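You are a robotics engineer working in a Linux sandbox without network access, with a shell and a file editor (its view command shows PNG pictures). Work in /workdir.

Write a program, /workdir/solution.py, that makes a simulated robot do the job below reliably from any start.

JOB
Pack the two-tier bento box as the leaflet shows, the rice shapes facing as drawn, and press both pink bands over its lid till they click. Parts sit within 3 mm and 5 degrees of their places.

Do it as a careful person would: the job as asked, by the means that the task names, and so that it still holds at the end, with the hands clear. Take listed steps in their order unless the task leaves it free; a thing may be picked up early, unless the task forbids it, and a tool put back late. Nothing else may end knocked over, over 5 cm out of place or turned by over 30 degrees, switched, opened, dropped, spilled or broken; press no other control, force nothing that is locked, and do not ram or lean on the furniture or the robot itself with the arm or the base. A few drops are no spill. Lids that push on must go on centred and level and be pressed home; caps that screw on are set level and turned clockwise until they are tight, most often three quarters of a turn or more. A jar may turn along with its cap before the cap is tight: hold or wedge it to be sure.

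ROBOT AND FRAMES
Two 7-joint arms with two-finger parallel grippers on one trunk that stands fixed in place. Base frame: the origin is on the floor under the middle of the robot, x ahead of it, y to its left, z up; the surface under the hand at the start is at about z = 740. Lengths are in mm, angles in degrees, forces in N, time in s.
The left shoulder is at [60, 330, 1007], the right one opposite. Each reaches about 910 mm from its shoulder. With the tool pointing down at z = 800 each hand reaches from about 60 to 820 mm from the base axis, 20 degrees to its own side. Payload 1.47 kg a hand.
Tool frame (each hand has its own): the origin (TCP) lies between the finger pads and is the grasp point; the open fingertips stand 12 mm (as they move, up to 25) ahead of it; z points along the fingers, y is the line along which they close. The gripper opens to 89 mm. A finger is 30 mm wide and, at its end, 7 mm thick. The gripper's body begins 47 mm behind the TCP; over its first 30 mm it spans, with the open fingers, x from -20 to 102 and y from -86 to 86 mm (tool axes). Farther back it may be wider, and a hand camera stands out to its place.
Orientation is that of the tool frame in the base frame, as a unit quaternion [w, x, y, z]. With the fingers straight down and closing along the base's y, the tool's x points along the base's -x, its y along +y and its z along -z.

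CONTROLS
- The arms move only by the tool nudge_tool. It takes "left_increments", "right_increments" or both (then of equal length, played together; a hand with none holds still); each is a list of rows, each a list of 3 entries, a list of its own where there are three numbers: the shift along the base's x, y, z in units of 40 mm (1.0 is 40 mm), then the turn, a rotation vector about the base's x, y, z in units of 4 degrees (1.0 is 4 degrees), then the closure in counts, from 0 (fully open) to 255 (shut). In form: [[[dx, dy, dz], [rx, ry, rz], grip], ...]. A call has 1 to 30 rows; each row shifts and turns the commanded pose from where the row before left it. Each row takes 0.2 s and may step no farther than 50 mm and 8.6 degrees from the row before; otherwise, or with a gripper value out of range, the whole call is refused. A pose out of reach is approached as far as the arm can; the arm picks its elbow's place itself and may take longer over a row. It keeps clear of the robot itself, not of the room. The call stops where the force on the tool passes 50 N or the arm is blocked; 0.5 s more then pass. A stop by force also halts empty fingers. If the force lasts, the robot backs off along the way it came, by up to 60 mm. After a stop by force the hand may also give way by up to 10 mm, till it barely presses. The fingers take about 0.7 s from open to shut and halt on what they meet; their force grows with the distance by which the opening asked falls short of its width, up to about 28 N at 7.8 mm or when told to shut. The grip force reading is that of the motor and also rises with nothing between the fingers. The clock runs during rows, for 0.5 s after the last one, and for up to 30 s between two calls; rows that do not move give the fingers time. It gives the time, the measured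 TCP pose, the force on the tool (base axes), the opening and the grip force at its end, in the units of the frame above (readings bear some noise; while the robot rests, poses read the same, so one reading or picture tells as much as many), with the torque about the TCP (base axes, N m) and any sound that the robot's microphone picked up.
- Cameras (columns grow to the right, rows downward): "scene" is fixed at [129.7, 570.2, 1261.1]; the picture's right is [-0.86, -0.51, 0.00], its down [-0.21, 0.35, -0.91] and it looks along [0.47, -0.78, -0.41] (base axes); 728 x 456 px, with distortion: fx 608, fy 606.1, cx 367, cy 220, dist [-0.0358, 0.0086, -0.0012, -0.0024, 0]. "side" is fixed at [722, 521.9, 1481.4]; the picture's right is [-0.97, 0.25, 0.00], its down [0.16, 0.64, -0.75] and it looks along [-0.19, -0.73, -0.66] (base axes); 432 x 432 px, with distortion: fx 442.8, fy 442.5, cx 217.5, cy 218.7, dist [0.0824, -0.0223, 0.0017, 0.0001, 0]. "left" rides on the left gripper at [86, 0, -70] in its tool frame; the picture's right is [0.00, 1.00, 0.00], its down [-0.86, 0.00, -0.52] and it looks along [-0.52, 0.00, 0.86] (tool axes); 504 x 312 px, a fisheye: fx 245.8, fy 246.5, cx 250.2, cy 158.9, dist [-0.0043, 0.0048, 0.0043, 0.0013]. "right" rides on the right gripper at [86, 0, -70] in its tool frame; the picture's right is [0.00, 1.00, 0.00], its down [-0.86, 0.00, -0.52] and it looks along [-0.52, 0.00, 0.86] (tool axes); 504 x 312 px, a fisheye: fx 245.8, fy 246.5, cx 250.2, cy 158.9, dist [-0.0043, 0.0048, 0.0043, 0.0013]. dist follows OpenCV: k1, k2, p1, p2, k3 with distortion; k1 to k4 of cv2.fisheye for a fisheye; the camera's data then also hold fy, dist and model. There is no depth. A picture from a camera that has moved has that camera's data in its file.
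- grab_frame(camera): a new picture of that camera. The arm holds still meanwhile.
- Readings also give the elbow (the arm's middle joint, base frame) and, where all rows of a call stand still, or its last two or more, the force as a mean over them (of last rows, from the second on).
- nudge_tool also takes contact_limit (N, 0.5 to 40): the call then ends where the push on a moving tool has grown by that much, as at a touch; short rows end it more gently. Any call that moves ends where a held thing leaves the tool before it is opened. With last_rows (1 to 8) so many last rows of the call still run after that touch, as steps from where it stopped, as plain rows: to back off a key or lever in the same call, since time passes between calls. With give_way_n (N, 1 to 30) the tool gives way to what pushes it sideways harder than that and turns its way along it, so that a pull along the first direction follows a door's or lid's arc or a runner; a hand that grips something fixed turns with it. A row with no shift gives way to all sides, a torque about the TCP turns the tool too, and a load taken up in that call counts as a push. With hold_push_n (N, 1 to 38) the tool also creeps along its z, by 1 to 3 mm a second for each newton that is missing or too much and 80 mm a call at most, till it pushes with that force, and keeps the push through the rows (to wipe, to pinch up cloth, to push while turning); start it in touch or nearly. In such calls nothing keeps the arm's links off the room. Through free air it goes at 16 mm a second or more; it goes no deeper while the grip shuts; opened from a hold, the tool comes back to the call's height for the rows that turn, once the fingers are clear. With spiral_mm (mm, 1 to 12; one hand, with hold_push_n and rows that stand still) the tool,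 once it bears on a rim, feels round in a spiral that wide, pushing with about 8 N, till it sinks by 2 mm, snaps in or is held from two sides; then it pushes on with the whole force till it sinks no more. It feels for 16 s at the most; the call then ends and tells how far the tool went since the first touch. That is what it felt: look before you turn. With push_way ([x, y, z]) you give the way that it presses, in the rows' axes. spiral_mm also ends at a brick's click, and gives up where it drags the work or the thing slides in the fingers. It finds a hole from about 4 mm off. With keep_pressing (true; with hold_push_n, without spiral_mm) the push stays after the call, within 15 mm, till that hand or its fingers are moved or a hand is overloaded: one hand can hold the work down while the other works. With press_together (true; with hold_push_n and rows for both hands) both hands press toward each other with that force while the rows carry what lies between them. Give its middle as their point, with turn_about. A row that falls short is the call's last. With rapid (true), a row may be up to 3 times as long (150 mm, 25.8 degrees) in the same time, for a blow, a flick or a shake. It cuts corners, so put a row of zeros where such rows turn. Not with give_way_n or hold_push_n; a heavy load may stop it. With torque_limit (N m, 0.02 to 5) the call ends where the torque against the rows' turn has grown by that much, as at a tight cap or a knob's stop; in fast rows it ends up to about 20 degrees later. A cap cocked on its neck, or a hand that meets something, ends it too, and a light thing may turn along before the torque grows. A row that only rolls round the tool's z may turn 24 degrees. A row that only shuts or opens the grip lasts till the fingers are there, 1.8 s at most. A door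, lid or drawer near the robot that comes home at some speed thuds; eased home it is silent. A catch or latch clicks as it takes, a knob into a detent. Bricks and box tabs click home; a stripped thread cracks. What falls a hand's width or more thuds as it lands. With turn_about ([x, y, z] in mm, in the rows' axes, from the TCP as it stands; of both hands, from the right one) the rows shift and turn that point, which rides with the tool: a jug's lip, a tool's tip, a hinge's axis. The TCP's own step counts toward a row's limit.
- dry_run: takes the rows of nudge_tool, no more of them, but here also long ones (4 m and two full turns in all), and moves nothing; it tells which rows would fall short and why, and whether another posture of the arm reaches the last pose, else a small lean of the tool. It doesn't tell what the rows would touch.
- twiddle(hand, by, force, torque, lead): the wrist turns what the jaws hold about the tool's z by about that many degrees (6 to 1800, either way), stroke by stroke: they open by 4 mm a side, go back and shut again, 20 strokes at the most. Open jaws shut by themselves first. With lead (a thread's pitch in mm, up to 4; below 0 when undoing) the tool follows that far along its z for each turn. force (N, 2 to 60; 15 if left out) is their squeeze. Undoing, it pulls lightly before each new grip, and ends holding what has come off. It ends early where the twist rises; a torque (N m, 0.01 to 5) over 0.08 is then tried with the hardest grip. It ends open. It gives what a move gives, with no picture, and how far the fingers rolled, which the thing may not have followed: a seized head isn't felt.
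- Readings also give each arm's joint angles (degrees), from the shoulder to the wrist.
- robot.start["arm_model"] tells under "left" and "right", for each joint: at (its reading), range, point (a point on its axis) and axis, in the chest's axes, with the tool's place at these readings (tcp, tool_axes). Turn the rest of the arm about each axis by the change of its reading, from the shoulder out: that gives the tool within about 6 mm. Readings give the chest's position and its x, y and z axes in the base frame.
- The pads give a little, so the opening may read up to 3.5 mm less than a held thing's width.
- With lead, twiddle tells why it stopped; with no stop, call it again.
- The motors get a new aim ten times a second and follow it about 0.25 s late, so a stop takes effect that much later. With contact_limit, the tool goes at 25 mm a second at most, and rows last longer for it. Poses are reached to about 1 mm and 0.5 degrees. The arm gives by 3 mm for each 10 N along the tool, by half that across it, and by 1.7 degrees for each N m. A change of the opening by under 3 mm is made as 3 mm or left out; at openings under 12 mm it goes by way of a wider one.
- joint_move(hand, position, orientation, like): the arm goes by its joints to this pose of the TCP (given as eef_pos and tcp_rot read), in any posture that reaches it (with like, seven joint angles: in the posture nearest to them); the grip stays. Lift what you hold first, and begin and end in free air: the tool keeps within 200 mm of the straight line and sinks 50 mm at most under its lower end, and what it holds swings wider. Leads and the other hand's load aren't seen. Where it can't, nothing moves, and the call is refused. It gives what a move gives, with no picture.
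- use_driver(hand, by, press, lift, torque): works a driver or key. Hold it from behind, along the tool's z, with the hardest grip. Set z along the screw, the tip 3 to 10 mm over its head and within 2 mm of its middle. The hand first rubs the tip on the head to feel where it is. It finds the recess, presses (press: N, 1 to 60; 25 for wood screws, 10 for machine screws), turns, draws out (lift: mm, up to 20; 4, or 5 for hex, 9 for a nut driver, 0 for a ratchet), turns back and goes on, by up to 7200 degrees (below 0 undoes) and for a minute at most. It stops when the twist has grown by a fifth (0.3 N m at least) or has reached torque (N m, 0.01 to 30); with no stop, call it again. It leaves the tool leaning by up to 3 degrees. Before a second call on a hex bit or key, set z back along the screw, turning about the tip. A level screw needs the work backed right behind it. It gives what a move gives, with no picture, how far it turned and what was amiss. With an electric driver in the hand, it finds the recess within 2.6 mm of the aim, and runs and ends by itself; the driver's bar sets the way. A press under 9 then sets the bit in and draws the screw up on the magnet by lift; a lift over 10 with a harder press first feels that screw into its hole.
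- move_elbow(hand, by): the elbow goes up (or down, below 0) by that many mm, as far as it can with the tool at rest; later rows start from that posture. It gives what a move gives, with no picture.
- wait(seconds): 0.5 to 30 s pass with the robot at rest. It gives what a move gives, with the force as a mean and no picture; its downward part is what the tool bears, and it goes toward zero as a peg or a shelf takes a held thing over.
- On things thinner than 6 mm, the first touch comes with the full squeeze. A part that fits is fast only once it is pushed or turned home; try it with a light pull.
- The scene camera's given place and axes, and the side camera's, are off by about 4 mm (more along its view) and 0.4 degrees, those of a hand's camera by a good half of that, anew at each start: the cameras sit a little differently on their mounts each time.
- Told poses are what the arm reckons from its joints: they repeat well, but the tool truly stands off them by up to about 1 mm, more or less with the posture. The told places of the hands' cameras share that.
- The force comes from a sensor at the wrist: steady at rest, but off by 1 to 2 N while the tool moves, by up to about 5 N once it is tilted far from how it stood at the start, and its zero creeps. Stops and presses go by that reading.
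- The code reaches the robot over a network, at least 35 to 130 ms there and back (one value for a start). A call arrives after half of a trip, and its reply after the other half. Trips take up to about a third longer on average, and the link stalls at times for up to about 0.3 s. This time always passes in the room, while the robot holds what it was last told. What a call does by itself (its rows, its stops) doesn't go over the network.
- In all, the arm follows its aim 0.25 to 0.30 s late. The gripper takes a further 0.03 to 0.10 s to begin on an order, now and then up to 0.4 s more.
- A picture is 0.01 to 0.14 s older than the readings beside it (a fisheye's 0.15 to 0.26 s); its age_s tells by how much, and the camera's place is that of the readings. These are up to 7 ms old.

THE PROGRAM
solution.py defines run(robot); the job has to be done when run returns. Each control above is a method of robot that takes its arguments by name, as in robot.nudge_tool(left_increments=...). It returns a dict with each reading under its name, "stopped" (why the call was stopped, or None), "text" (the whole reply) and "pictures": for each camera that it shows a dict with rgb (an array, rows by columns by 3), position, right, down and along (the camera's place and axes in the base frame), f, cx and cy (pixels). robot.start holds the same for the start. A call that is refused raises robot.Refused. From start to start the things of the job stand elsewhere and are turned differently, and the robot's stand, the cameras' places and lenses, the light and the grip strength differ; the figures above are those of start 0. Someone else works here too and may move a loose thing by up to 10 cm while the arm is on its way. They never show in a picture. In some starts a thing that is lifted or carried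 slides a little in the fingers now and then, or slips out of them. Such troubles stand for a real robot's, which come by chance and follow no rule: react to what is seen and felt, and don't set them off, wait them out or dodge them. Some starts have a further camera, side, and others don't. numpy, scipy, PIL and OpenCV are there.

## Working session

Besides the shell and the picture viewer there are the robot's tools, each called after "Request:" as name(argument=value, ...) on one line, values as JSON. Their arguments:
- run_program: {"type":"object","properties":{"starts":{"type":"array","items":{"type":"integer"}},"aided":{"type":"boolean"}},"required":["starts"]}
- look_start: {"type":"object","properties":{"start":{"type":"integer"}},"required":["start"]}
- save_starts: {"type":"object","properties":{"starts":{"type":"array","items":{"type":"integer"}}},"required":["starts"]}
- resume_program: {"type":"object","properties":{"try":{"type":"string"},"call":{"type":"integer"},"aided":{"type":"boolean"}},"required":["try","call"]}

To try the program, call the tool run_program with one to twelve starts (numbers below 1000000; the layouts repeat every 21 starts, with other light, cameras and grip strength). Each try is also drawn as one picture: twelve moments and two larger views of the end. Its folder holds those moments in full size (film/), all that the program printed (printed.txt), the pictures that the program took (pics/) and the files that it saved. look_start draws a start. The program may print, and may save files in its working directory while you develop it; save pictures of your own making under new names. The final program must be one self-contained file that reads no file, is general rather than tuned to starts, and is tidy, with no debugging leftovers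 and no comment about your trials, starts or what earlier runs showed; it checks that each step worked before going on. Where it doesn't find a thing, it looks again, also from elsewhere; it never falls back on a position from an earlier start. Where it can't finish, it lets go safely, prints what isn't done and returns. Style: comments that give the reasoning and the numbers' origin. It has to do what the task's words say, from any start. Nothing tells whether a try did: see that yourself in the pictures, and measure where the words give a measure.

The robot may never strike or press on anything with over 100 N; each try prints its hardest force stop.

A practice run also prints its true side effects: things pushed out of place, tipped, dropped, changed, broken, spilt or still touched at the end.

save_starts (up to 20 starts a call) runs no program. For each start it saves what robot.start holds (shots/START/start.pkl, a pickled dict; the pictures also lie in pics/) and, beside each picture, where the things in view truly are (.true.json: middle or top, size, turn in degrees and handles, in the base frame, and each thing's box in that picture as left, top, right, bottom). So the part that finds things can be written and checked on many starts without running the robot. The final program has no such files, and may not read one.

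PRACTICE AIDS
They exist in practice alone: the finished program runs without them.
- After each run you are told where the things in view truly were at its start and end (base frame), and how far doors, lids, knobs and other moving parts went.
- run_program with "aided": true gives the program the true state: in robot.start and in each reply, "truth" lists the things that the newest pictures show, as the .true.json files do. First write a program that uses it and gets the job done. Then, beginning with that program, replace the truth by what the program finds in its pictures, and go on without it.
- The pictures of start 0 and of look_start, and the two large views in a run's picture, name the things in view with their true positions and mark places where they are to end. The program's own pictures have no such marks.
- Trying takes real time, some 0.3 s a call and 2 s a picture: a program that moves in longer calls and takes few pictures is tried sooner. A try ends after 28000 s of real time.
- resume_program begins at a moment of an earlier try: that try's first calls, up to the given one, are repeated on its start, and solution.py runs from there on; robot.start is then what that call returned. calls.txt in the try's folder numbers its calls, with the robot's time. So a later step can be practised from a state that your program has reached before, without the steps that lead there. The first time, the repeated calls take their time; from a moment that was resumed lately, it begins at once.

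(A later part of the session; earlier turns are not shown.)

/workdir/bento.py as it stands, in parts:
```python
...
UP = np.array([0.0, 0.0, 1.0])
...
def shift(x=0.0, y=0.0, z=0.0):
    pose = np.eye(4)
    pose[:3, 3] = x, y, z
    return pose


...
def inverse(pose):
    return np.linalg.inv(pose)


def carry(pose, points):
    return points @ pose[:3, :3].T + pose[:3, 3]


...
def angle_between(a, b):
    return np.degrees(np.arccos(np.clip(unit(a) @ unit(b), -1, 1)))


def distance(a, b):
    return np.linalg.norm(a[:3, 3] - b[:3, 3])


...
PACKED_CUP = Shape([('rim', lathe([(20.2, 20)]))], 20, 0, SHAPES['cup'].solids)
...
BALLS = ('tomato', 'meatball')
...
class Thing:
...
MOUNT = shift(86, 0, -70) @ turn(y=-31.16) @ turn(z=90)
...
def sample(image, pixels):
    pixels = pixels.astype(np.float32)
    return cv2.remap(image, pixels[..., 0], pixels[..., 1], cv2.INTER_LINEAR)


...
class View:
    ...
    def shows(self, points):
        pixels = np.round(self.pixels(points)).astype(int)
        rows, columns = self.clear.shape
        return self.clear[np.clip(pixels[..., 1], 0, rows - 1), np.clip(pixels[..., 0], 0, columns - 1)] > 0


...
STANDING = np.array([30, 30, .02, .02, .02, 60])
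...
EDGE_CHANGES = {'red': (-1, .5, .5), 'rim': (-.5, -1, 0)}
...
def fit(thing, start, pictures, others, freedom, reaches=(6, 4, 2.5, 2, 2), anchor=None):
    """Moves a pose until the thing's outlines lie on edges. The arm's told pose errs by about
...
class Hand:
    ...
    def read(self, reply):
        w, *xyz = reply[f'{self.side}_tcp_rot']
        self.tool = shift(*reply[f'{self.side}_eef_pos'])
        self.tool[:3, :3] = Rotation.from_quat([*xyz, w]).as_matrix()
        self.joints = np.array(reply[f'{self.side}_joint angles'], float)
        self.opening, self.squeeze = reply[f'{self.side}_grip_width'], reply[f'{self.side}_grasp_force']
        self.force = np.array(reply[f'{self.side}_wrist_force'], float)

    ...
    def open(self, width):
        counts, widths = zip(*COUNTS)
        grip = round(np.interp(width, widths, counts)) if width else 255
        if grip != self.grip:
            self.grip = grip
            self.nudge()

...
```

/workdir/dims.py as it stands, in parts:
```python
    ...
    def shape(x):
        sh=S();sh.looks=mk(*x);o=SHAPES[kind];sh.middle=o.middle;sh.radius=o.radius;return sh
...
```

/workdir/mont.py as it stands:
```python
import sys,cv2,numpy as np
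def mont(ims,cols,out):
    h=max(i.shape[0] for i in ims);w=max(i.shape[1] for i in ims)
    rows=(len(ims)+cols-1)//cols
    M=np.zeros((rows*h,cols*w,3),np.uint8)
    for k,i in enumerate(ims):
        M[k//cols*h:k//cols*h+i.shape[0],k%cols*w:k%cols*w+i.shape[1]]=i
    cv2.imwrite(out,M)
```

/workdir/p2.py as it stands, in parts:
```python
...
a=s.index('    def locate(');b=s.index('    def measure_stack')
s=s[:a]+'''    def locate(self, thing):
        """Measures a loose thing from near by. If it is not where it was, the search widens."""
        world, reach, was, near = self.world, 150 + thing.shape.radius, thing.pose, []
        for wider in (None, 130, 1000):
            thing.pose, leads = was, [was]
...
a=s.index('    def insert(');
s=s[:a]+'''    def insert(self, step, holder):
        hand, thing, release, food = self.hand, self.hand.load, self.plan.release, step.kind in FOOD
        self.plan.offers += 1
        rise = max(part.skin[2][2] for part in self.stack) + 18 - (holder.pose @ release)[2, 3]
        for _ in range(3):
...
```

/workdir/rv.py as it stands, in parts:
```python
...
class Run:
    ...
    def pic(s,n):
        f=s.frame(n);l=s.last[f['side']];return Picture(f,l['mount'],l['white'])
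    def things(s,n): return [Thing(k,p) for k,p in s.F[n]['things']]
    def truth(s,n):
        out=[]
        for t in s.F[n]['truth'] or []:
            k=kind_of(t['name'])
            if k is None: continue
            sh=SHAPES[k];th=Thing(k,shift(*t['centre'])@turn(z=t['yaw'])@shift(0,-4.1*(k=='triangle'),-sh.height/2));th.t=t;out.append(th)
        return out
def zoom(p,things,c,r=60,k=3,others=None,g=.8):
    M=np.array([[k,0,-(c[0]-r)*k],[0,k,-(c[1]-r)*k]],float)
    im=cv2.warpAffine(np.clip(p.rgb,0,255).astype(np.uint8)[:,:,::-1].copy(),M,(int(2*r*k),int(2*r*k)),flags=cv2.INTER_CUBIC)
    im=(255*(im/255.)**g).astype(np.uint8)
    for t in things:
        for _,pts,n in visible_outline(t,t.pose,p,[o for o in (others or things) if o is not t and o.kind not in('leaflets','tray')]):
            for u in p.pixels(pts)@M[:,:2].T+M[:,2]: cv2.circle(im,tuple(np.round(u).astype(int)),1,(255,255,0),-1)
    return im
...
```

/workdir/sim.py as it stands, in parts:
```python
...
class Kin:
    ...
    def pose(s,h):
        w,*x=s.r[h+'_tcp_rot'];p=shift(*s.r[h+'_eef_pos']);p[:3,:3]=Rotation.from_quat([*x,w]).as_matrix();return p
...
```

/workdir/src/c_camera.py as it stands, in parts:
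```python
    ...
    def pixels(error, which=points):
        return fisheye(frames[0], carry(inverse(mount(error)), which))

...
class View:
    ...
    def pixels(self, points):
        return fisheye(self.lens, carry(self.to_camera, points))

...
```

View /workdir/v/a.png

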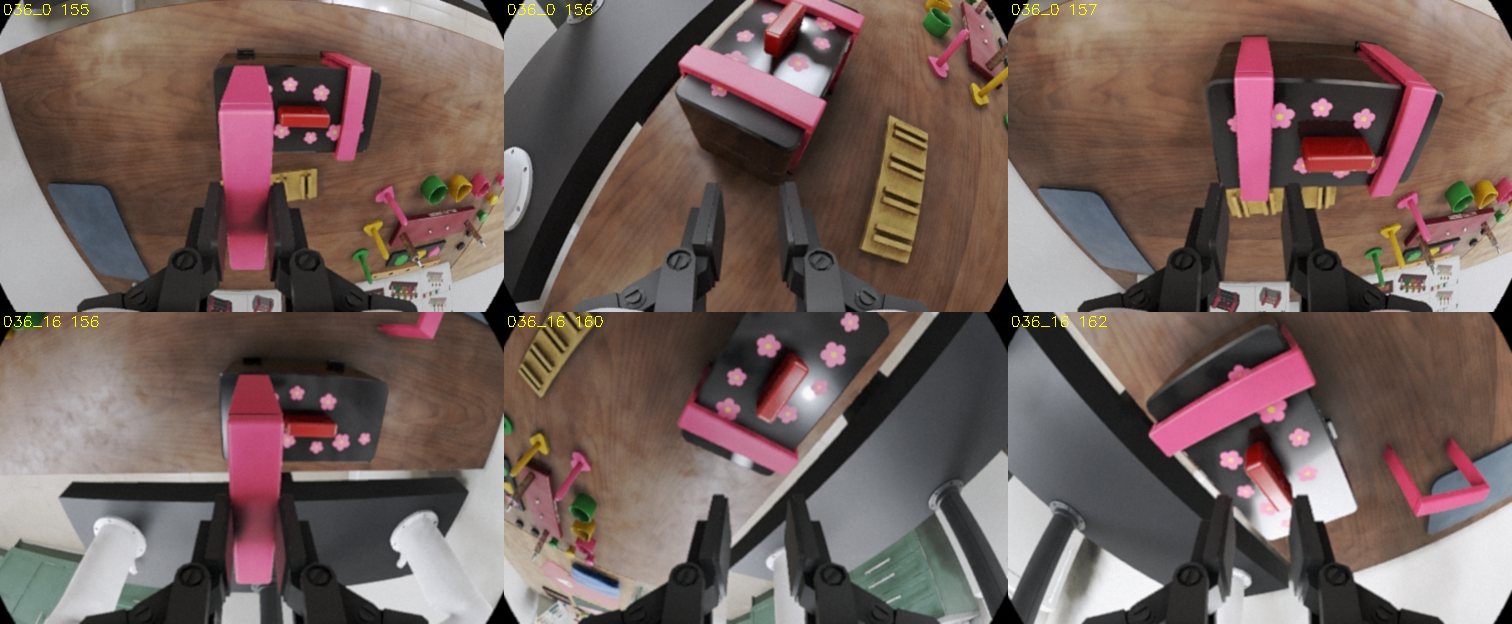

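```bash
cd /workdir && export OMP_NUM_THREADS=1 && python - <<'E'
from rv import *
ims=[]
R=Run('036_16')
for n,c in ((48,(389,-410,753)),(49,(389,-410,753)),(50,(389,-410,753)),(56,(420,-200,760)),(57,(420,-200,760)),(58,(420,-200,760)),(59,(359,-197,753)),(60,(359,-197,753)),(61,(359,-197,753)),(63,(341,-75,757))):
    p=R.pic(n);im=zoom(p,[],p.pixels(np.array(c,float)),50,3,g=1);cv2.putText(im,f'{n}',(2,14),0,.5,(0,255,255),1);ims.append(im)
mont(ims,5,'v/a.png')
E
cat src/d_world.py
```

```text
# ------------------------------------------------------------------------------ finding things

CELL = 2.0
# In this order, so that what is large and plain is known before what could be mistaken for it.
KIT = (['tray'], ['box', 'tier'], ['lid'], ['band'] * 2, ['divider'] * 4, ['roll'] * 2, ['pot'], ['heart'] * 2,
       ['triangle', 'fish cake'], ['cup'] * 2, ['tomato'], ['meatball'])


def cells(x_range, y_range):
    return np.stack(np.meshgrid(np.arange(*x_range, CELL), np.arange(*y_range, CELL), indexing='ij'), -1)


def section(grid, heights, pictures, image_of, known=()):
    """The mean of what the pictures show at a layer of points, and its weight. Inside a part all
    pictures agree on its colour. Pixels that show known things are left out."""
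    points = np.dstack([grid, np.broadcast_to(heights, grid.shape[:2])]).astype(np.float32)
    total = weight = np.zeros(grid.shape[:2])
    for picture in pictures:
        mask = picture.clear.copy()
        for thing in known:
            floor = thing.kind in ('box', 'tier', 'tray')
            for piece in thing.shape.solids[floor:5]:
                picture.paint(mask, carry(thing.pose, piece), 0, 2)
        pixels = picture.pixels(points)
        steep = sample(mask, pixels) * unit(points - picture.eye)[..., 2] ** 2
        total, weight = total + steep * sample(image_of(picture), pixels), weight + steep
    return total / (weight + 1e-6), ramp(weight, 0, 1)


def stencils(shape, pose):
    """A turned shape's section from above, and a ring round it."""
    size = int(np.hypot(shape.radius, shape.height / 2) / CELL) + 8
    inside = np.zeros((2 * size + 1, 2 * size + 1), np.uint8)
    for colour, piece in shape.looks:
        if colour == shape.looks[0][0] and (piece[:, 2].max() >= shape.section or tilt_of(pose) > 50):
            corners = (carry(pose, piece - shape.middle)[:, 1::-1] / CELL + size) * 16
            cv2.fillConvexPoly(inside, cv2.convexHull(np.round(corners).astype(np.int32)), 1, shift=4)
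    away = ndimage.distance_transform_edt(1 - inside) * CELL
    return inside.astype(np.float32), ((away > 4) & (away < 13)).astype(np.float32)


def spots(shape, grid, share, weight, count, side=None):
    """The best places and turns in a section for a shape that stands, or lies on a side:
    (contrast, x, y, yaw)."""
    yaws = np.arange(0, (shape.repeat or 1) if side is None else 360, min(30, 400 / shape.radius))
    both, contrasts = np.dstack([share * weight, weight]).astype(np.float32), []
    for yaw in yaws:
        inside, ring = (cv2.filter2D(both, -1, s / s.sum(), borderType=cv2.BORDER_CONSTANT)
                        for s in stencils(shape, turn(z=yaw) if side is None else turn(z=yaw) @ side))
        contrasts.append(inside[..., 0] / (.7 * inside[..., 1] + .3) - ring[..., 0] / (ring[..., 1] + .05))
    contrast = np.max(contrasts, 0)
    i, j = np.nonzero((contrast >= ndimage.maximum_filter(contrast, 11)) & (contrast > .04))
    return [(contrast[i[k], j[k]], *grid[i[k], j[k]], yaws[np.argmax([c[i[k], j[k]] for c in contrasts])])
            for k in np.argsort(-contrast[i, j])[:count]]


def step_in(profile, width):
    """The index at which a profile rises most."""
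    return np.argmax(np.convolve(np.pad(profile, width, 'edge'), np.repeat([1, -1], width), 'valid'))


def warmth(picture):
    """Wood is much redder than it is blue, wall and paper are not."""
    return ramp(np.log((picture.rgb[..., 0] + 8) / (picture.rgb[..., 2] + 8)), .05, .35).astype(np.float32)


def credit(result):
    """A thing is taken to lean or to lie only if that fits clearly better."""
    return result.merit * np.interp(tilt_of(result.pose), (0, 18, 50), (1, .95, .9))


def nearest(pictures, point, count):
    pictures = [picture for picture in pictures if picture.shows(point)]
    return sorted(pictures, key=lambda picture: np.linalg.norm(picture.eye - point))[:count]


class World:
    def __init__(self):
        self.reset()

    def reset(self):
        # Until the table has been surveyed, the hands keep well over it and well off the wall.
        self.wall, self.floor, self.left = -460.0, TABLE + 140, -np.inf
        self.things = [Thing('leaflets', shift(850, -600, TABLE))]

    def of(self, *kinds):
        return [thing for thing in self.things if thing.kind in kinds]

    @contextmanager
    def without(self, things):
        everything, self.things = self.things, [thing for thing in self.things if thing not in things]
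        try:
            yield
        finally:
            self.things = everything

    def area(self):
        return (270, 990), (self.wall, self.left if self.floor == TABLE else 330)

    def mark_left(self):
        """Wherever parts of the kit stand, the hands have to go."""
        self.left = max([self.left] + [thing.skin[2][1] + 12 for thing in self.things[1:]])

    def sides(self, kind):
        """The sides that a thing may lie on. Food may have tumbled before the job began."""
        return list(SHAPES[kind].sides) if kind in FOOD or self.floor == TABLE else []

    def between(self, point):
        """The things that might hide a point, without the one that it lies in."""
        return [thing for thing in self.things if 20 < np.linalg.norm(thing.middle - point) < 200]

    def ground(self, xy, without=None):
        """The height of what a thing would stand on there."""
        xy = np.asarray(xy, float)[..., :2]
        height = np.full(xy.shape[:-1], TABLE)
        for thing in self.of('tray', 'rack', 'box', 'tier'):
            if thing is not without:
                floor = thing.shape.bounds[0, 1]
                inside = (np.abs((xy - thing.pose[:2, 3]) @ thing.pose[:2, :2]) < floor[:2]).all(-1)
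                height = np.where(inside, np.maximum(height, thing.pose[2, 3] + floor[2]), height)
        return height

    def leaflet_gap(self, x, y, z):
        front, right = self.things[0].pose[:2, 3]
        return np.maximum.reduce([.866 * (front - x) + .5 * (z - TABLE), right - y, z - 1005])

    def room_gap(self, points):
        """How far points stay from the table, the wall and its window sill, the leaflets' plane
        and the robot's trunk."""
        x, y, z = np.moveaxis(points, -1, 0)
        sill = np.linalg.norm(np.maximum([x - 500, y - self.wall - 62, np.abs(z - 1016) - 17], 0), axis=0)
        sill, leaflets = np.where(sill > 0, sill, -10), self.leaflet_gap(x, y, z)
        trunk = np.hypot(np.maximum(x - 20, 0), np.maximum(np.abs(y) - 150, 0)) - 90
        # The nearest of the other people's things have a low foot, and their handle in its middle.
        foreign = np.maximum(self.left + 14 * (z > TABLE + 30) - y, z - TABLE - 115)
        return np.minimum.reduce([z - self.floor, y - self.wall, sill, leaflets, foreign,
                                  np.where(z < 1150, trunk, np.inf)])

    def gap(self, pose, boxes, ignore, limit):
        """How far boxes at a pose stay from the room and the things, up to a limit."""
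        corners = carry(pose, box_corners(boxes))
        gap = min(limit, self.room_gap(corners).min())
        low, high = corners.min(1) - limit, corners.max(1) + limit
        for thing in self.things:
            points, first, last = thing.skin
            near = ((low < last) & (high > first)).all(1)
            if thing not in ignore and near.any():
                points = points[((points > low[near].min(0)) & (points < high[near].max(0))).all(1)]
                points = carry(inverse(pose), points)[:, None]
                outside = np.maximum(boxes[near, 0] - points, points - boxes[near, 1])
                gaps = np.linalg.norm(np.maximum(outside, 0), axis=2) + np.minimum(outside.max(2), 0)
                gap = gaps.min(initial=gap)
        return gap

    def find_wall(self, pictures):
        """The wall on the right stands 17 mm behind the edge of the wood."""
        grid = cells((330, 800), (-720, -380))
        wood, weight = section(grid, TABLE, pictures, warmth)
        wood = (wood * weight).sum(0) / (weight.sum(0) + 1)
        self.wall = grid[0, step_in(np.maximum.accumulate(wood), 6), 1] - CELL / 2 - 17

    def find_leaflets(self, pictures):
        grid = cells((800, 980), (self.wall + 37, self.wall + 577))
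        paper, _ = section(grid, TABLE + 3, pictures, lambda picture: np.log(picture.rgb[..., 2] + 8))
        front = step_in(np.median(paper[:, 100:], 1), 3)
        # Its end is the first rise that lasts for 60 mm: pale food is shorter, and farther on
        # the tier may hide a piece of it.
        foot = ndimage.grey_opening(np.median(paper[front:front + 5], 0), 30)
        right = step_in(np.maximum.accumulate(foot), 6)
        self.things[0].pose = shift(*grid[front, right] - CELL, TABLE)

    def find_left(self, pictures):
        """Left of the kit stand other people's things, gaily coloured and up to 110 mm high."""
        grid = cells((450, 830), (self.left, self.left + 200))
        gay, weight = section(grid, TABLE + 8, pictures, lambda picture: np.maximum.reduce(
            [picture.share(colour) for colour in ('green', 'yellow', 'pink', 'blue')]), self.things)
        self.left = grid[0, (ndimage.uniform_filter(gay * weight, 5) > .5).any(0).argmax(), 1]

    def add_rack(self, pictures):
        """The dividers stand in a row in a rack, 8 mm over the table."""
        dividers = self.of('divider')
        middle = np.mean([divider.pose[:2, 3] for divider in dividers], 0)
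        self.things.append(Thing('rack', shift(*middle, TABLE) @ turn(z=yaw_of(dividers[0].pose))))
        for divider in dividers:
            divider.pose = self.explain(divider, pictures, *divider.pose[:2, 3], yaw_of(divider.pose)).pose

    def clear_places(self, thing, near, rotation):
        """Three places on the table with room round them for a thing: (x, y, cost)."""
        grid = np.mgrid[300:741:20, self.wall + 140:self.left - 90:20].reshape(2, -1).T
        others = cKDTree(np.vstack([other.skin[0][::5, :2] for other in self.things if other is not thing]))
        outline = carry(rotation, thing.shape.skin[::len(thing.shape.skin) // 60])[:, :2]
        room = others.query(grid[:, None] + outline, distance_upper_bound=100)[0].min(1)
        # Fingers need 65 mm round a part; a band is so tall that it would meet the knuckles too.
        wanted = 95 if thing.kind == 'band' else 65
        cost, places = np.maximum(wanted - room, 0) / 8 + np.linalg.norm(grid - near, axis=1) / 80, []
        for _ in range(3):
            places.append((*grid[cost.argmin()], cost.min()))
            cost[np.linalg.norm(grid - places[-1][:2], axis=1) < 70] = np.inf
        return places

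    def set_down(self, thing, pose):
        """The pose raised or lowered until the thing rests on the ground; by the tray's edge
        that may be either of two heights."""
        low = carry(pose, thing.shape.corners)[:, 2].min()
        around = carry(pose, thing.shape.middle)[:2] + [(0, 0), (6, 0), (-6, 0), (0, 6), (0, -6)]
        return [shift(z=height - low) @ pose for height in np.unique(self.ground(around, thing))]

    def refine(self, thing, start, pictures, anchor=None, reaches=(6, 4, 2.5, 2, 2)):
        """Fits a thing from a start. A divider may lean by 18 degrees in the rack's wide slots.
        Food may lean from the table onto the tray's edge, so it is tried with a free tilt too; a
        small tilt is put down to the fit."""
        if thing.kind == 'divider' and tilt_of(start) < 50:
            top = shift(*carry(start, 25 * UP)) @ turn(z=yaw_of(start))
            return max((fit(thing, pose, pictures, self.things, STANDING, reaches, anchor) for lean in (0, -18, 18)
                        for pose in self.set_down(thing, top @ turn(y=lean) @ shift(z=-25))), key=credit)
        if thing.kind not in FOOD or thing.kind in BALLS or tilt_of(start) > 50:
            return fit(thing, start, pictures, self.things, STANDING, reaches, anchor)
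        free = fit(thing, start, pictures, self.things, FREE, reaches, anchor)
        upright = shift(*carry(free.pose, thing.shape.middle)) @ turn(z=yaw_of(free.pose))
        standing = max((fit(thing, pose, pictures, self.things, STANDING, reaches[1:], anchor)
                        for pose in self.set_down(thing, upright @ shift(*-thing.shape.middle))),
                       key=lambda result: result.merit)
        around, lowest = carry(free.pose, thing.shape.corners * 1.6), carry(free.pose, thing.shape.corners)[:, 2].min()
        propped = np.ptp(self.ground(around)) > 0 and abs(lowest - TABLE) < 4.5
        return free if propped and 8 < tilt_of(free.pose) < 45 and free.merit > 1.05 * standing.merit else standing

    def explain(self, thing, pictures, x, y, yaw):
        """The best fit for a thing at a spot, standing or fallen over."""
        shape = thing.shape
        standing = [turn(z=yaw + more) for more in range(0, shape.repeat * (thing.kind in FOOD) or 1, 40)]
        lying = [turn(z=yaw + more) @ side for more in range(0, 360, 30) for side in self.sides(thing.kind)]
        pictures = nearest(pictures, np.array([x, y, TABLE + shape.section]), 8)

        def best(turns, count):
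            rough = [fit(thing, start, pictures[:3], self.things, ROUGH, (9, 6, 3, 2)) for t in turns
                     for start in self.set_down(thing, shift(x, y) @ t @ shift(*-shape.middle))]
            return sorted(rough, key=lambda result: -result.merit)[:count]

        return max((self.refine(thing, start, pictures) for rough in best(standing, 3) + best(lying, 1)
                    for start in self.set_down(thing, rough.pose)), key=credit)

    def sightings(self, kind, pictures, area, count):
        """What looks like a thing of a kind in an area (x and y ranges) and is not known yet,
        the likeliest first. The leaflet's drawings of the parts seem to lie behind it."""
        shape, grid, places, found = SHAPES[kind], cells(*area), [], []
        # Food that lies looks much like food that stands; a divider or a band does not.
        for side in [None] + self.sides(kind)[:1] * (kind not in FOOD):
            heights = shape.section if side is None else np.ptp(carry(side, shape.corners)[:, 2])
            heights = heights + np.where(kind in FOOD, self.ground(grid), TABLE)
            share, weight = section(grid, heights, pictures, lambda p: p.share(shape.looks[0][0]), self.things)
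            share *= self.leaflet_gap(*grid.transpose(2, 0, 1), heights) > 0
            places += spots(shape, grid, share, weight, count, side)
        places = sorted(places, reverse=True)[:count]
        for contrast, x, y, yaw in places:
            if contrast > .45 * places[0][0]:
                thing = Thing(kind, shift(x, y, TABLE))
                best = self.explain(thing, pictures, x, y, yaw)
                # Other people's things on the left include some that look much like food.
                thing.pose, thing.score = best.pose, best.merit * (.4 if kind in FOOD and y > self.left else 1)
                if thing.score > .04 and self.leaflet_gap(*thing.middle) > 0:
                    found.append(thing)
        return sorted(found, key=lambda thing: -thing.score)

    def search(self, kinds, pictures):
        """Kinds that share a colour are searched for together: the best sharing out of the spots wins."""
        options = {kind: [None] + self.sightings(kind, pictures, self.area(), len(kinds) + 3) for kind in set(kinds)}
        choices = ([thing for thing in choice if thing] for choice in itertools.product(*map(options.get, kinds)))
        return max((choice for choice in choices
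                    if all(np.linalg.norm(a.middle - b.middle) > 22 for a, b in itertools.combinations(choice, 2))),
                   key=lambda choice: sum(thing.score for thing in choice))

    def search_again(self, thing, pictures, place, within):
        """The likeliest poses, round a place, of a thing that is no longer where it was."""
        area = [(max(low, min(at, high) - within), min(high, max(at, low) + within))
                for (low, high), at in zip(self.area(), place)]
        with self.without([thing]):
            return [sighting.pose for sighting in self.sightings(thing.kind, pictures, area, 4)[:2]]
```

View /workdir/v/a.png

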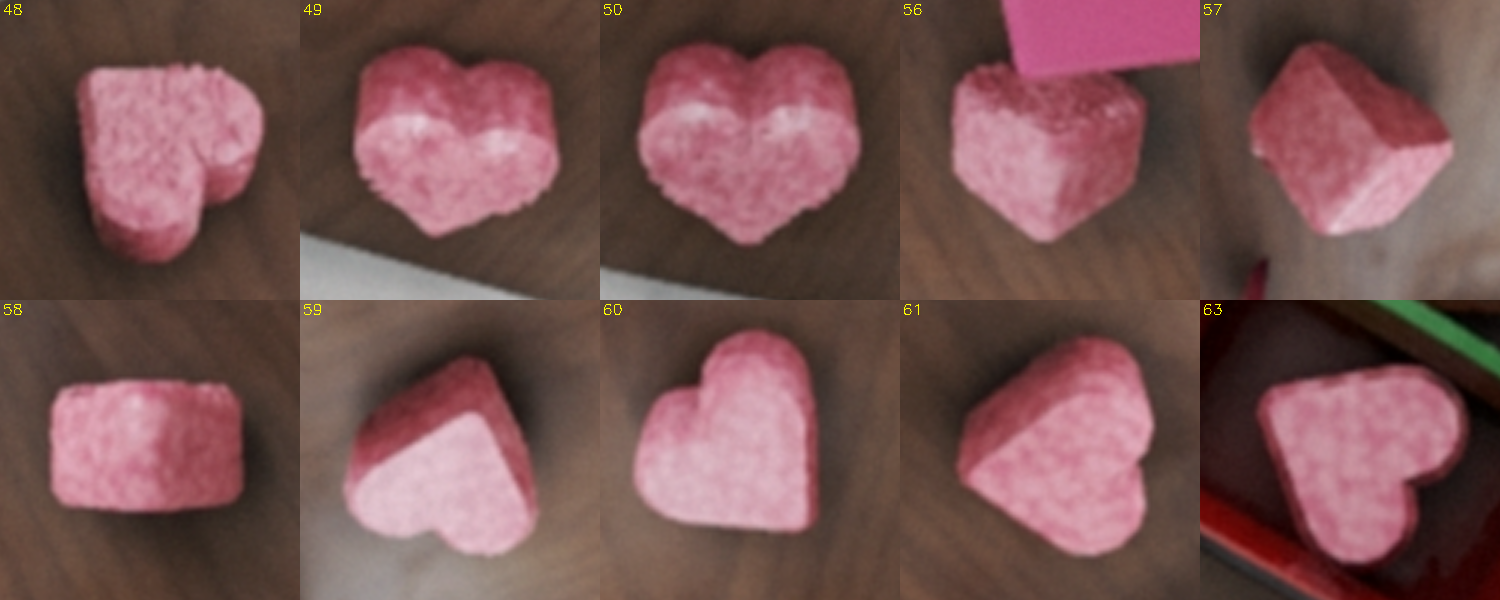

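```bash
cd /workdir && export OMP_NUM_THREADS=1
grep -h -E "RESULT (meatball|tomato|cup)|(meatball|tomato) is not in" runs/036_start*/log.txt | sed -E 's/ c[0-9]+ / /; s/  +/ /g' | cut -c1-150; for s in 0 12 2 16; do grep -B1 -A4 "left the tool" runs/036_start$s/log.txt | grep -E "grip|load" | cut -c1-60 | tr '\n' ' '; echo; done
```

```text
615s p73 RESULT cup [1. 0.] -0.2,-0.9,-0.0 y0.0 t0.0 m0.64 e0.62 w0.54 true [0.3 0.2] y-83.0 t0 z789.0
670s p78 RESULT cup [1.3 0. ] 0.2,1.3,0.0 y-0.0 t0.0 m0.60 e0.63 w0.58 true [0.8 2.2] y52.0 t0 z789.0
738s p86 RESULT meatball [1.4 0. ] 1.2,-0.8,-0.0 y-0.0 t0.0 m0.31 e0.52 w0.42 true [1.2 0.9] y-179.0 t0 z793.0
836s p101 RESULT tomato [1.9 0. ] 1.3,1.4,0.0 y-0.0 t0.0 m0.15 e0.33 w0.16 true [-0.2 1.2] y-245.0 t0 z793.0
1099s p130 RESULT cup [1.8 0. ] 1.5,-1.0,-0.0 y0.0 t0.0 m0.51 e0.62 w0.54 true [ 1.2 -0. ] y-83.0 t0 z789.0
1111s p133 RESULT cup [2.5 0. ] 2.1,1.4,0.0 y-0.0 t0.0 m0.58 e0.65 w0.58 true [1.8 2. ] y52.0 t0 z789.0
1113s p134 RESULT meatball [0.8 0. ] 0.6,0.5,0.0 y0.0 t0.0 m0.11 e0.28 w0.25 true [0.2 1. ] y-179.0 t0 z793.0
1120s p136 RESULT tomato [1.8 0. ] 1.2,1.3,0.0 y0.0 t0.0 m0.14 e0.32 w0.29 true [-0.3 1.2] y-245.0 t0 z793.0
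509s p64 RESULT cup [1.6 0. ] -0.3,-1.6,0.0 y0.0 t0.0 m0.60 e0.61 w0.57 true [-0. -1.5] y-116.0 t0 z789.0
609s p72 RESULT cup [1. 0.] 0.8,0.6,0.0 y-0.0 t0.0 m0.36 e0.47 w0.40 true [1. 0.4] y-123.0 t0 z789.0
654s p79 RESULT meatball None 0.0,-0.0,0.0 y0.0 t0.0 m0.04 e0.21 w0.10 true [-0. 0.5] y22.0 t0 z793.0
654s p79 SETBACK the meatball is not in its place m0.04 e0.21 w0.10
673s p85 RESULT cup [1.1 0. ] 0.6,-0.9,0.0 y-0.0 t0.0 m0.66 e0.69 w0.62 true [ 0.8 -1. ] y76.0 t0 z789.0
727s p91 RESULT cup [2.1 0. ] 2.1,0.0,0.0 y0.0 t0.0 m0.51 e0.62 w0.57 true [2.2 0. ] y-245.0 t0 z789.0
805s p101 RESULT meatball [1.5 0. ] 1.3,0.8,-0.0 y-0.0 t0.0 m0.10 e0.38 w0.28 true [0.8 1.1] y60.0 t0 z793.0
856s p108 RESULT tomato None -0.0,0.0,0.0 y-0.0 t0.0 m0.00 e0.02 w0.01 true [360.1 234.2] y-231.0 t0 z749.0
856s p108 SETBACK the tomato is not in its place m0.00 e0.02 w0.01
910s p117 RESULT tomato [1.6 0. ] 1.0,1.2,0.0 y-0.0 t0.0 m0.20 e0.37 w0.21 true [0.2 0.9] y-126.0 t0 z793.0
1108s p141 RESULT cup [1. 0.] 0.9,-0.3,0.0 y-0.0 t0.0 m0.20 e0.34 w0.33 true [ 0.7 -0.3] y77.0 t0 z789.0
1110s p142 RESULT cup [1.2 0. ] 1.1,0.3,-0.0 y0.0 t0.0 m0.42 e0.58 w0.52 true [ 2.2 -0.1] y-244.0 t0 z789.0
1113s p143 RESULT meatball [1.3 0. ] 1.1,0.6,0.0 y0.0 t0.0 m0.10 e0.37 w0.23 true [0.7 1.8] y61.0 t0 z793.0
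1115s p144 RESULT tomato [1.4 0. ] -1.4,-0.0,0.0 y-0.0 t0.0 m0.17 e0.34 w0.20 true [0.2 0.9] y-126.0 t0 z793.0
554s p66 RESULT cup [1.5 0. ] -0.2,-1.5,0.0 y-0.0 t0.0 m0.62 e0.60 w0.55 true [ 0.2 -1. ] y-251.0 t0 z789.0
605s p71 RESULT cup [1.4 0. ] 1.3,0.4,0.0 y-0.0 t0.0 m0.58 e0.60 w0.54 true [1.7 1.2] y-215.0 t0 z789.0
695s p81 RESULT meatball [2.1 0. ] 2.1,-0.1,0.0 y-0.0 t0.0 m0.12 e0.26 w0.21 true [1.2 0.1] y-13.0 t73 z787.0
737s p87 RESULT tomato [0.6 0. ] 0.3,-0.6,0.0 y0.0 t0.0 m0.17 e0.31 w0.24 true [-1.2 -1.1] y-36.0 t0 z793.0
1067s p126 RESULT cup [1.4 0. ] 1.2,-0.7,-0.0 y0.0 t0.0 m0.29 e0.43 w0.39 true [ 1.4 -1.3] y-250.0 t0 z789.0
1073s p128 RESULT cup [2.2 0. ] 2.1,0.4,0.0 y-0.0 t0.0 m0.37 e0.51 w0.43 true [1.4 1. ] y-214.0 t0 z789.0
1087s p131 RESULT meatball [3.2 0. ] 3.2,-0.3,0.0 y0.0 t0.0 m0.21 e0.36 w0.30 true [ 1.5 -0.2] y-12.0 t73 z787.0
1107s p133 RESULT meatball [1.9 0. ] 1.8,-0.4,0.0 y-0.0 t0.0 m0.14 e0.21 w0.08 true [ 1.5 -0. ] y-13.0 t76 z787.0
1110s p134 RESULT tomato [0.3 0. ] 0.2,-0.1,0.0 y-0.0 t0.0 m0.14 e0.27 w0.10 true [-0.5 -1.2] y-35.0 t0 z793.0
268s c182 p34   grip 40.1 2.7 [-0.3  0.1 -0.3] 272s c186 p34   load 40.1 3.0 | true [527.0, -314.0, 753.0]  
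264s c186 p34   grip 40.0 2.6 [-0.2 -0.3  0. ] 267s c189 p34   load 40.0 2.8 | true [605.0, -377.0, 762.0]  
756s c556 p90   grip 33.3 2.0 [0.  0.4 0. ] 759s c559 p90   load 33.3 1.3 | true [609.0, -421.0, 762.0]  
378s c268 p50   grip 43.6 3.5 [1.2 1.1 3.4] 383s c272 p50   load 42.0 0.1  824s c609 p104   grip 22.3 2.8 [0.8 0.9 0.2] 828s c612 p104   load 20.8 0.1 | true [554.0, -323.0, 761.0] 1192s c908 p156   load 22.1 27.9  
```

```bash
cd /workdir && export OMP_NUM_THREADS=1 && python - <<'E'
from rv import *
ims=[]
for r,ns in (('036_12',(72,77,78,79)),('036_0',(86,101,134,136)),('036_16',(101,107,117,143)),('036_2',(81,87,131,134))):
    R=Run(r)
    for n in ns:
        p=R.pic(n);T=[t for t in R.things(n+1) if t.kind=='tier'][0]
        im=zoom(p,[],p.pixels(carry(T.pose,np.array((-57,0,30.)))),80,2,g=1);cv2.putText(im,f'{r} {n}',(2,14),0,.5,(0,255,255),1);ims.append(im)
mont(ims,4,'v/a.png')
E
```

```text
(no output)
```

View /workdir/v/a.png

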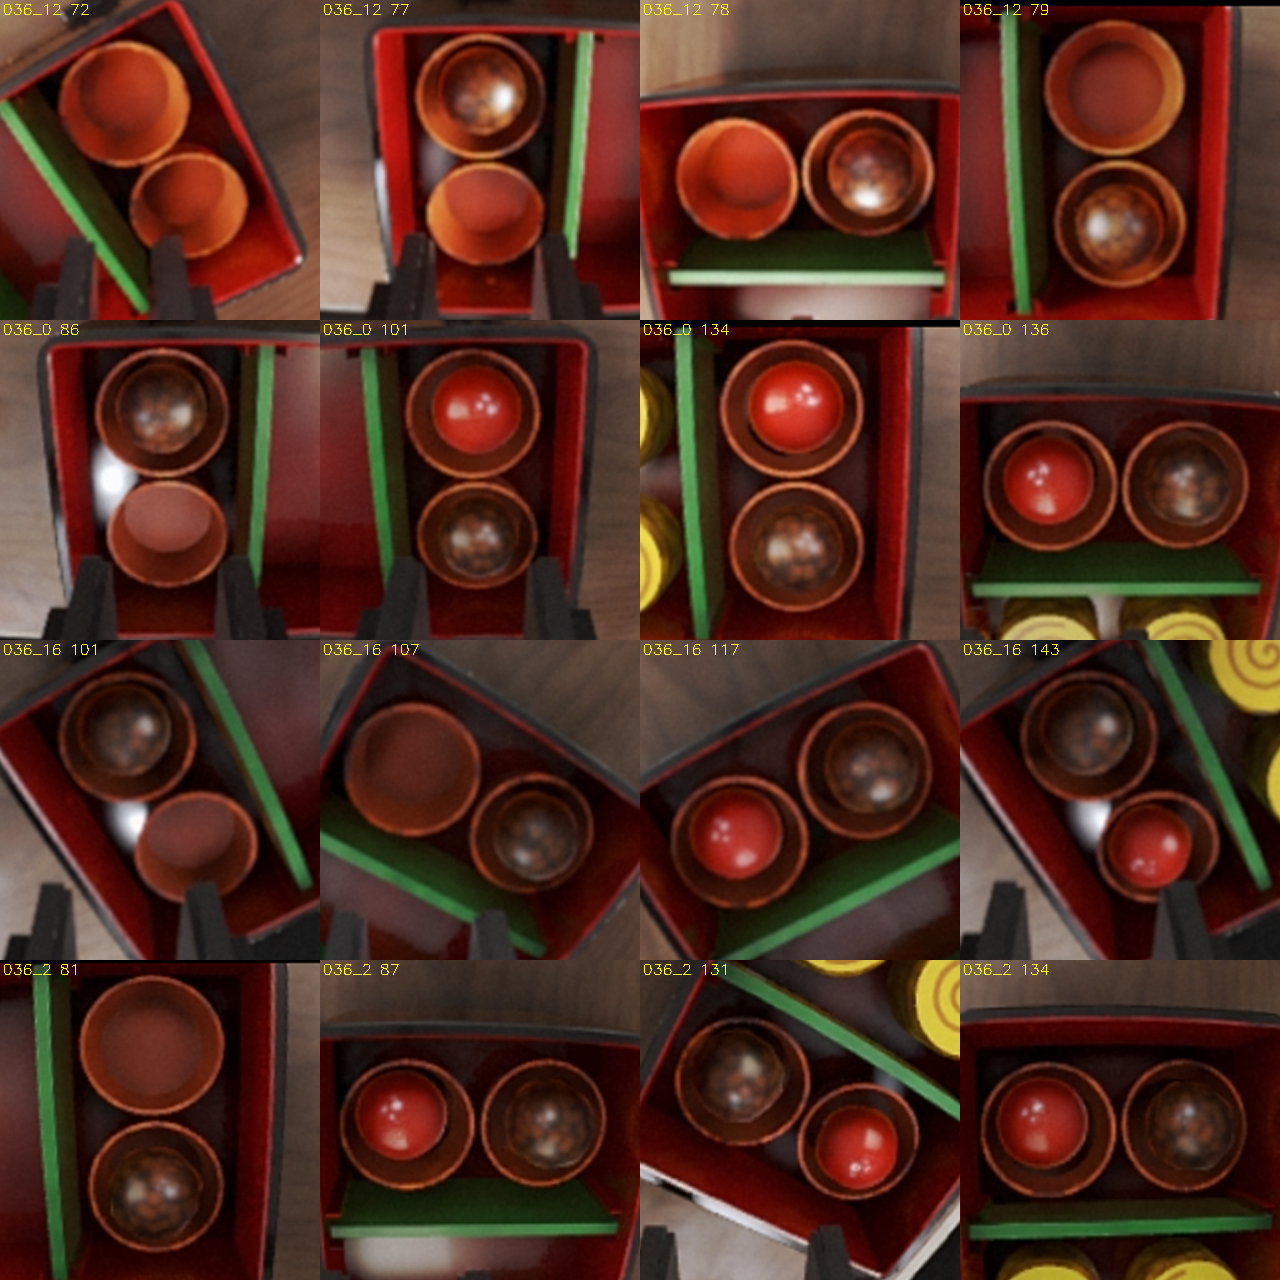

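```bash
cd /workdir && export OMP_NUM_THREADS=1 && cat > t6.py <<'E'
from rv import *
import bento
def mottle(p,pose):
    g=np.mgrid[-9:9.1:.75,-9:9.1:.75].reshape(2,-1).T; g=g[np.hypot(*g.T)<9]
    v=np.log(sample(cv2.GaussianBlur(p.rgb,(0,0),1),p.pixels(carry(pose,np.c_[g,np.full(len(g),12)]))[None])[0,:,1]+8)
    A=np.c_[g,np.ones(len(g))]; return (v-A@np.linalg.lstsq(A,v,rcond=None)[0]).std()
D=[]
for r in sys.argv[1:]:
    R=Run(r)
    for n in list(R.F)[:-1]:
        th=R.things(n+1);T=[t for t in th if t.kind=='tier']
        if not T or T[0].pose[2,3]<770: continue
        T=T[0];f=R.F[n];eye=(f['tool']@MOUNT)[:3,3]
        if any(t.kind=='lid' and t.pose[2,3]>800 for t in th): continue
        for y,k in((21.5,'meatball'),(-21.5,'tomato')):
            P=T.pose@shift(-57,y,11.5);d=eye-P[:3,3]
            if np.linalg.norm(d)>190 or angle_between(d,UP)>20 or not any(t.kind=='cup' and distance(t.pose,P)<6 for t in th): continue
            tr=[t for t in R.truth(n) if t.kind==k];tt=[t for t in R.truth(n) if t.kind=='tier']
            full=bool(tr) and np.linalg.norm(tr[0].middle-carry(P,12*UP))<8
            p=R.pic(n)
            if not p.shows(carry(P,np.array([(14,0,12),(-14,0,12),(0,14,12),(0,-14,12.)]))).all(): continue
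            D.append((r,n,k,full,p,P,th,(T.pose[:3,:3].T@(tr[0].middle-tt[0].middle))[:2]-(-57,y) if full and tt else None))
for k in BALLS:
    for full in(0,1): print(k,full,np.sort([100*mottle(d[4],d[5]) for d in D if d[2]==k and d[3]==full]).round().astype(int))
for k,col,chs in(('meatball','brown',[None,(.5,0,-1),(.3,-.3,-1),(.7,-.5,-1),(1,-1,-1),(0,0,-1)]),('tomato','tomato',[None,(-1,1,0),(-1,0,0),(-1,1,-.5)])):
  for ch in chs:
    bento.EDGE_CHANGES.pop(col,0)
    if ch: bento.EDGE_CHANGES[col]=ch
    E=[];Q=[]
    for r,n,kk,full,p,P,th,tru in D:
        if kk!=k or tru is None: continue
        t=Thing(k,P);res=fit(t,P,[p],[o for o in th if o.kind!=k],STANDING,(6,4,3,2,2),p)
        E.append((inverse(P)@res.pose)[:2,3]-tru);Q.append(res.edges)
    E=np.array(E);print(k,ch,len(E),'mean',E.mean(0),'rms %.2f max %.1f e %.2f'%(np.sqrt((E**2).sum(1).mean()),np.hypot(*E.T).max(),np.mean(Q)))
E
python t6.py 036_0 036_2 036_12 036_16
```

```text
tomato 0 [2 2 3 3 4 4 4 4 5 5 5 7 7 7 8 9]
tomato 1 [24 24 29 29 29 31 31 32 32 32 32 33 34 34 34 37 37 38 38 39 41 44 44 45]
meatball 0 [3 3 4 4 4 4 4 4 6]
meatball 1 [20 21 21 21 21 22 23 23 23 23 23 23 24 24 24 24 24 26 26 27 27 27 27 27 28 28 29 29 29 29 29 30 30 30 30 30 31 31 31 31 31 31 32 33 33 34]
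meatball None 46 mean [ 0.4 -0.5] rms 1.83 max 3.9 e 0.31
meatball (0.5, 0, -1) 46 mean [ 0.4 -0.3] rms 2.19 max 4.3 e 0.15
meatball (0.3, -0.3, -1) 46 mean [ 0.5 -0.4] rms 1.95 max 4.1 e 0.27
meatball (0.7, -0.5, -1) 46 mean [ 0.6 -0.4] rms 1.97 max 4.4 e 0.24
meatball (1, -1, -1) 46 mean [ 0.3 -0.5] rms 2.02 max 4.3 e 0.27
meatball (0, 0, -1) 46 mean [ 0.5 -0.4] rms 1.94 max 4.0 e 0.27
tomato None 24 mean [ 0.8 -0.2] rms 1.89 max 3.8 e 0.26
tomato (-1, 1, 0) 24 mean [ 0.9 -0.4] rms 1.62 max 4.1 e 0.26
tomato (-1, 0, 0) 24 mean [ 0.7 -0.1] rms 2.04 max 4.0 e 0.26
tomato (-1, 1, -0.5) 24 mean [ 0.8 -0.3] rms 1.94 max 4.1 e 0.26
```

```bash
cd /workdir && export OMP_NUM_THREADS=1 && python - <<'E'
import re
s=open('t6.py').read()
s=s[:s.index("for k,col,chs")]
s+='''
g=np.stack(np.meshgrid(np.arange(-24,24.01,.25),np.arange(-24,24.01,.25),indexing='ij'),-1)
O=[]
for r,n,k,full,p,P,th,tru in D:
    if tru is None: continue
    cup=Thing('cup',P@shift(z=-1.5));cup.shape=PACKED_CUP
    c=fit(cup,cup.pose,[p],[o for o in th if o.kind not in('cup',k)],STANDING,(8,5,3,2,2),p)
    tc=min([t for t in Run(r).truth(n) if t.kind=='cup'],key=lambda t:distance(t.pose,P));tb=[t for t in Run(r).truth(n) if t.kind==k][0]
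    px=p.pixels(carry(P,np.dstack([g,np.full(g.shape[:2],13.5)]))).astype(np.float32)
    O.append((r,n,k,cv2.remap(p.rgb,px[...,0],px[...,1],cv2.INTER_CUBIC),tru,(inverse(P)@c.pose)[:2,3],(P[:3,:3].T@(tb.middle-tc.middle))[:2]))
pickle.dump(O,open('balls.pkl','wb'))
ims=[]
for r,n,k,im,tru,c,rel in O[::4][:18]:
    v=(255*(np.clip(im,0,255)/255)**.6).astype(np.uint8)[:,:,::-1].copy()
    for a in range(0,360,30): cv2.circle(v,tuple(np.round((tru[::-1]+13.2*np.array([np.cos(a/57.3),np.sin(a/57.3)])+24)*4).astype(int)),1,(255,255,0),-1)
    cv2.putText(v,f'{r[4:]} {n}',(2,12),0,.4,(0,255,255),1);ims.append(v)
mont(ims,6,'v/a.png')
'''
open('t6.py','w').write(s)
E
python t6.py 036_0 036_2 036_12 036_16 >/dev/null
```

```text
(no output)
```

View /workdir/v/a.png

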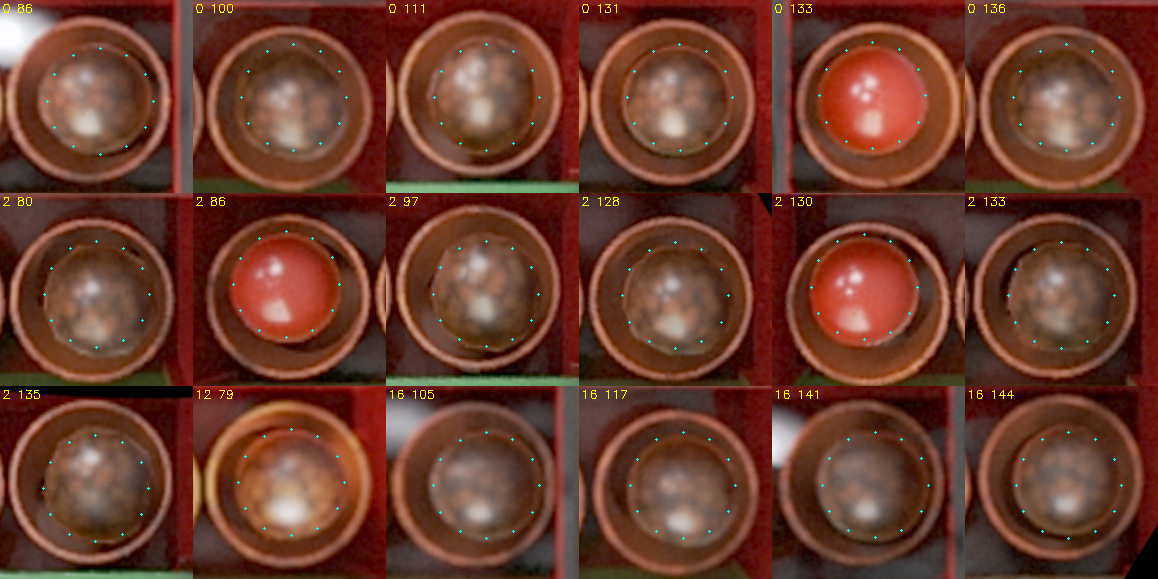

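```bash
cd /workdir && export OMP_NUM_THREADS=1 && cat > t7.py <<'E'
import pickle,numpy as np,cv2,itertools
O=pickle.load(open('balls.pkl','rb'))
a=np.radians(np.arange(0,360,6));ring=np.c_[np.cos(a),np.sin(a)]
C=np.mgrid[-5.5:5.6:.25,-5.5:5.6:.25].reshape(2,-1).T
def S(im,r):
    q=((C[:,None]+r*ring+24)*4).astype(np.float32);return cv2.remap(im,q[...,1],q[...,0],cv2.INTER_LINEAR)
for k in('meatball','tomato'):
  out=[]
  for ch,r,d,clip,ridge in itertools.product((0,1,3),(12.4,12.8,13.2),(1.2,),(.15,.4),(0,.5,1)):
    E=[];G={}
    for run,n,kk,im,tru,c,rel in O:
        if kk!=k: continue
        L=np.log(np.maximum(im[...,ch] if ch<3 else im.mean(2),0)+8).astype(np.float32)
        m=S(L,r);sc=(np.clip(m-S(L,r+d),-clip,clip)+ridge*np.clip(m-S(L,r-d),-clip,clip)).mean(1)
        x=C[sc.argmax()];E.append(x-tru);G.setdefault(run,[]).append(x-c)
    E=np.array(E);h=np.hypot(*E.T);rel=np.hypot(*np.vstack([g-np.median(g,0) for g in map(np.array,G.values())]).T)
    out.append((np.sqrt((rel**2).mean()),f'{k} ch{ch} r{r} clip{clip} ridge{ridge} mean {E.mean(0).round(1)} rms {np.sqrt((h**2).mean()):.2f} max {h.max():.1f} | rel rms {np.sqrt((rel**2).mean()):.2f} max {rel.max():.1f}'))
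  for o in sorted(out)[:6]: print(o[1])
E=np.array([c-(tru-rel) for run,n,kk,im,tru,c,rel in O]);print('cup',E.mean(0),E.std(0))
E
python t7.py
```

```text
meatball ch1 r13.2 clip0.4 ridge0.5 mean [0.6 0.1] rms 1.44 max 5.2 | rel rms 0.82 max 3.3
meatball ch1 r13.2 clip0.15 ridge1 mean [0.5 0.3] rms 1.58 max 5.2 | rel rms 0.98 max 3.9
meatball ch3 r13.2 clip0.15 ridge1 mean [0.5 0.3] rms 1.60 max 5.2 | rel rms 0.99 max 3.9
meatball ch1 r13.2 clip0.15 ridge0.5 mean [0.6 0.2] rms 1.82 max 5.2 | rel rms 1.22 max 3.9
meatball ch0 r13.2 clip0.15 ridge1 mean [0.5 0.3] rms 1.79 max 6.5 | rel rms 1.25 max 5.8
meatball ch1 r13.2 clip0.4 ridge1 mean [0.6 0.3] rms 1.85 max 6.5 | rel rms 1.34 max 5.9
tomato ch3 r12.8 clip0.4 ridge1 mean [ 0.8 -0.2] rms 1.18 max 1.8 | rel rms 0.22 max 0.4
tomato ch1 r12.8 clip0.4 ridge0.5 mean [ 0.8 -0.3] rms 1.22 max 1.9 | rel rms 0.22 max 0.6
tomato ch0 r12.8 clip0.15 ridge1 mean [ 0.8 -0.2] rms 1.14 max 1.8 | rel rms 0.23 max 0.4
tomato ch3 r12.8 clip0.4 ridge0 mean [ 0.8 -0.3] rms 1.18 max 1.9 | rel rms 0.23 max 0.6
tomato ch1 r12.8 clip0.4 ridge1 mean [ 0.8 -0.3] rms 1.22 max 1.9 | rel rms 0.23 max 0.6
tomato ch0 r12.8 clip0.15 ridge0.5 mean [ 0.8 -0.2] rms 1.14 max 1.8 | rel rms 0.23 max 0.4
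cup [ 0.30575453 -0.27396329] [0.77830587 0.71202034]
```

```bash
cd /workdir && export OMP_NUM_THREADS=1 && python - <<'E'
s=open('t7.py').read()
s=s.replace("for ch,r,d,clip,ridge in itertools.product((0,1,3),(12.4,12.8,13.2),(1.2,),(.15,.4),(0,.5,1)):","for ch,r,d,clip,ridge,w in itertools.product((1,3),(13.2,13.5) if k=='meatball' else (12.9,),(1.2,1.8),(.3,),(.5,1),(0,.3,1,2)):")
s=s.replace("        x=C[sc.argmax()]","        B=np.log((np.maximum(im[...,1],0)+8)/(np.maximum(im[...,0],0)+8)).astype(np.float32);sc=sc+w*np.clip(S(B,r-3)-S(B,r+1.5),-.2,.2).mean(1)*(k=='meatball')\n        x=C[sc.argmax()]").replace("ridge{ridge}","ridge{ridge} d{d} w{w}").replace("[:6]","[:7 if k=='meatball' else 1]")
exec(s)
E
```

```text
meatball ch1 r13.5 clip0.3 ridge0.5 d1.2 w0 mean [0.4 0.2] rms 1.46 max 5.5 | rel rms 0.73 max 1.8
meatball ch1 r13.5 clip0.3 ridge1 d1.2 w0 mean [0.4 0.2] rms 1.46 max 5.5 | rel rms 0.74 max 1.8
meatball ch3 r13.5 clip0.3 ridge0.5 d1.2 w0 mean [0.5 0.1] rms 1.47 max 5.5 | rel rms 0.75 max 1.7
meatball ch3 r13.5 clip0.3 ridge1 d1.2 w0 mean [0.4 0.2] rms 1.48 max 5.5 | rel rms 0.75 max 1.7
meatball ch1 r13.5 clip0.3 ridge1 d1.2 w0.3 mean [0.4 0.2] rms 1.48 max 5.5 | rel rms 0.75 max 1.8
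meatball ch3 r13.5 clip0.3 ridge1 d1.2 w0.3 mean [0.4 0.2] rms 1.49 max 5.5 | rel rms 0.76 max 1.7
meatball ch3 r13.5 clip0.3 ridge0.5 d1.2 w0.3 mean [0.5 0.1] rms 1.48 max 5.5 | rel rms 0.77 max 1.7
tomato ch3 r12.9 clip0.3 ridge1 d1.2 w0 mean [ 0.8 -0.2] rms 1.17 max 1.8 | rel rms 0.23 max 0.4
cup [ 0.30575453 -0.27396329] [0.77830587 0.71202034]
```

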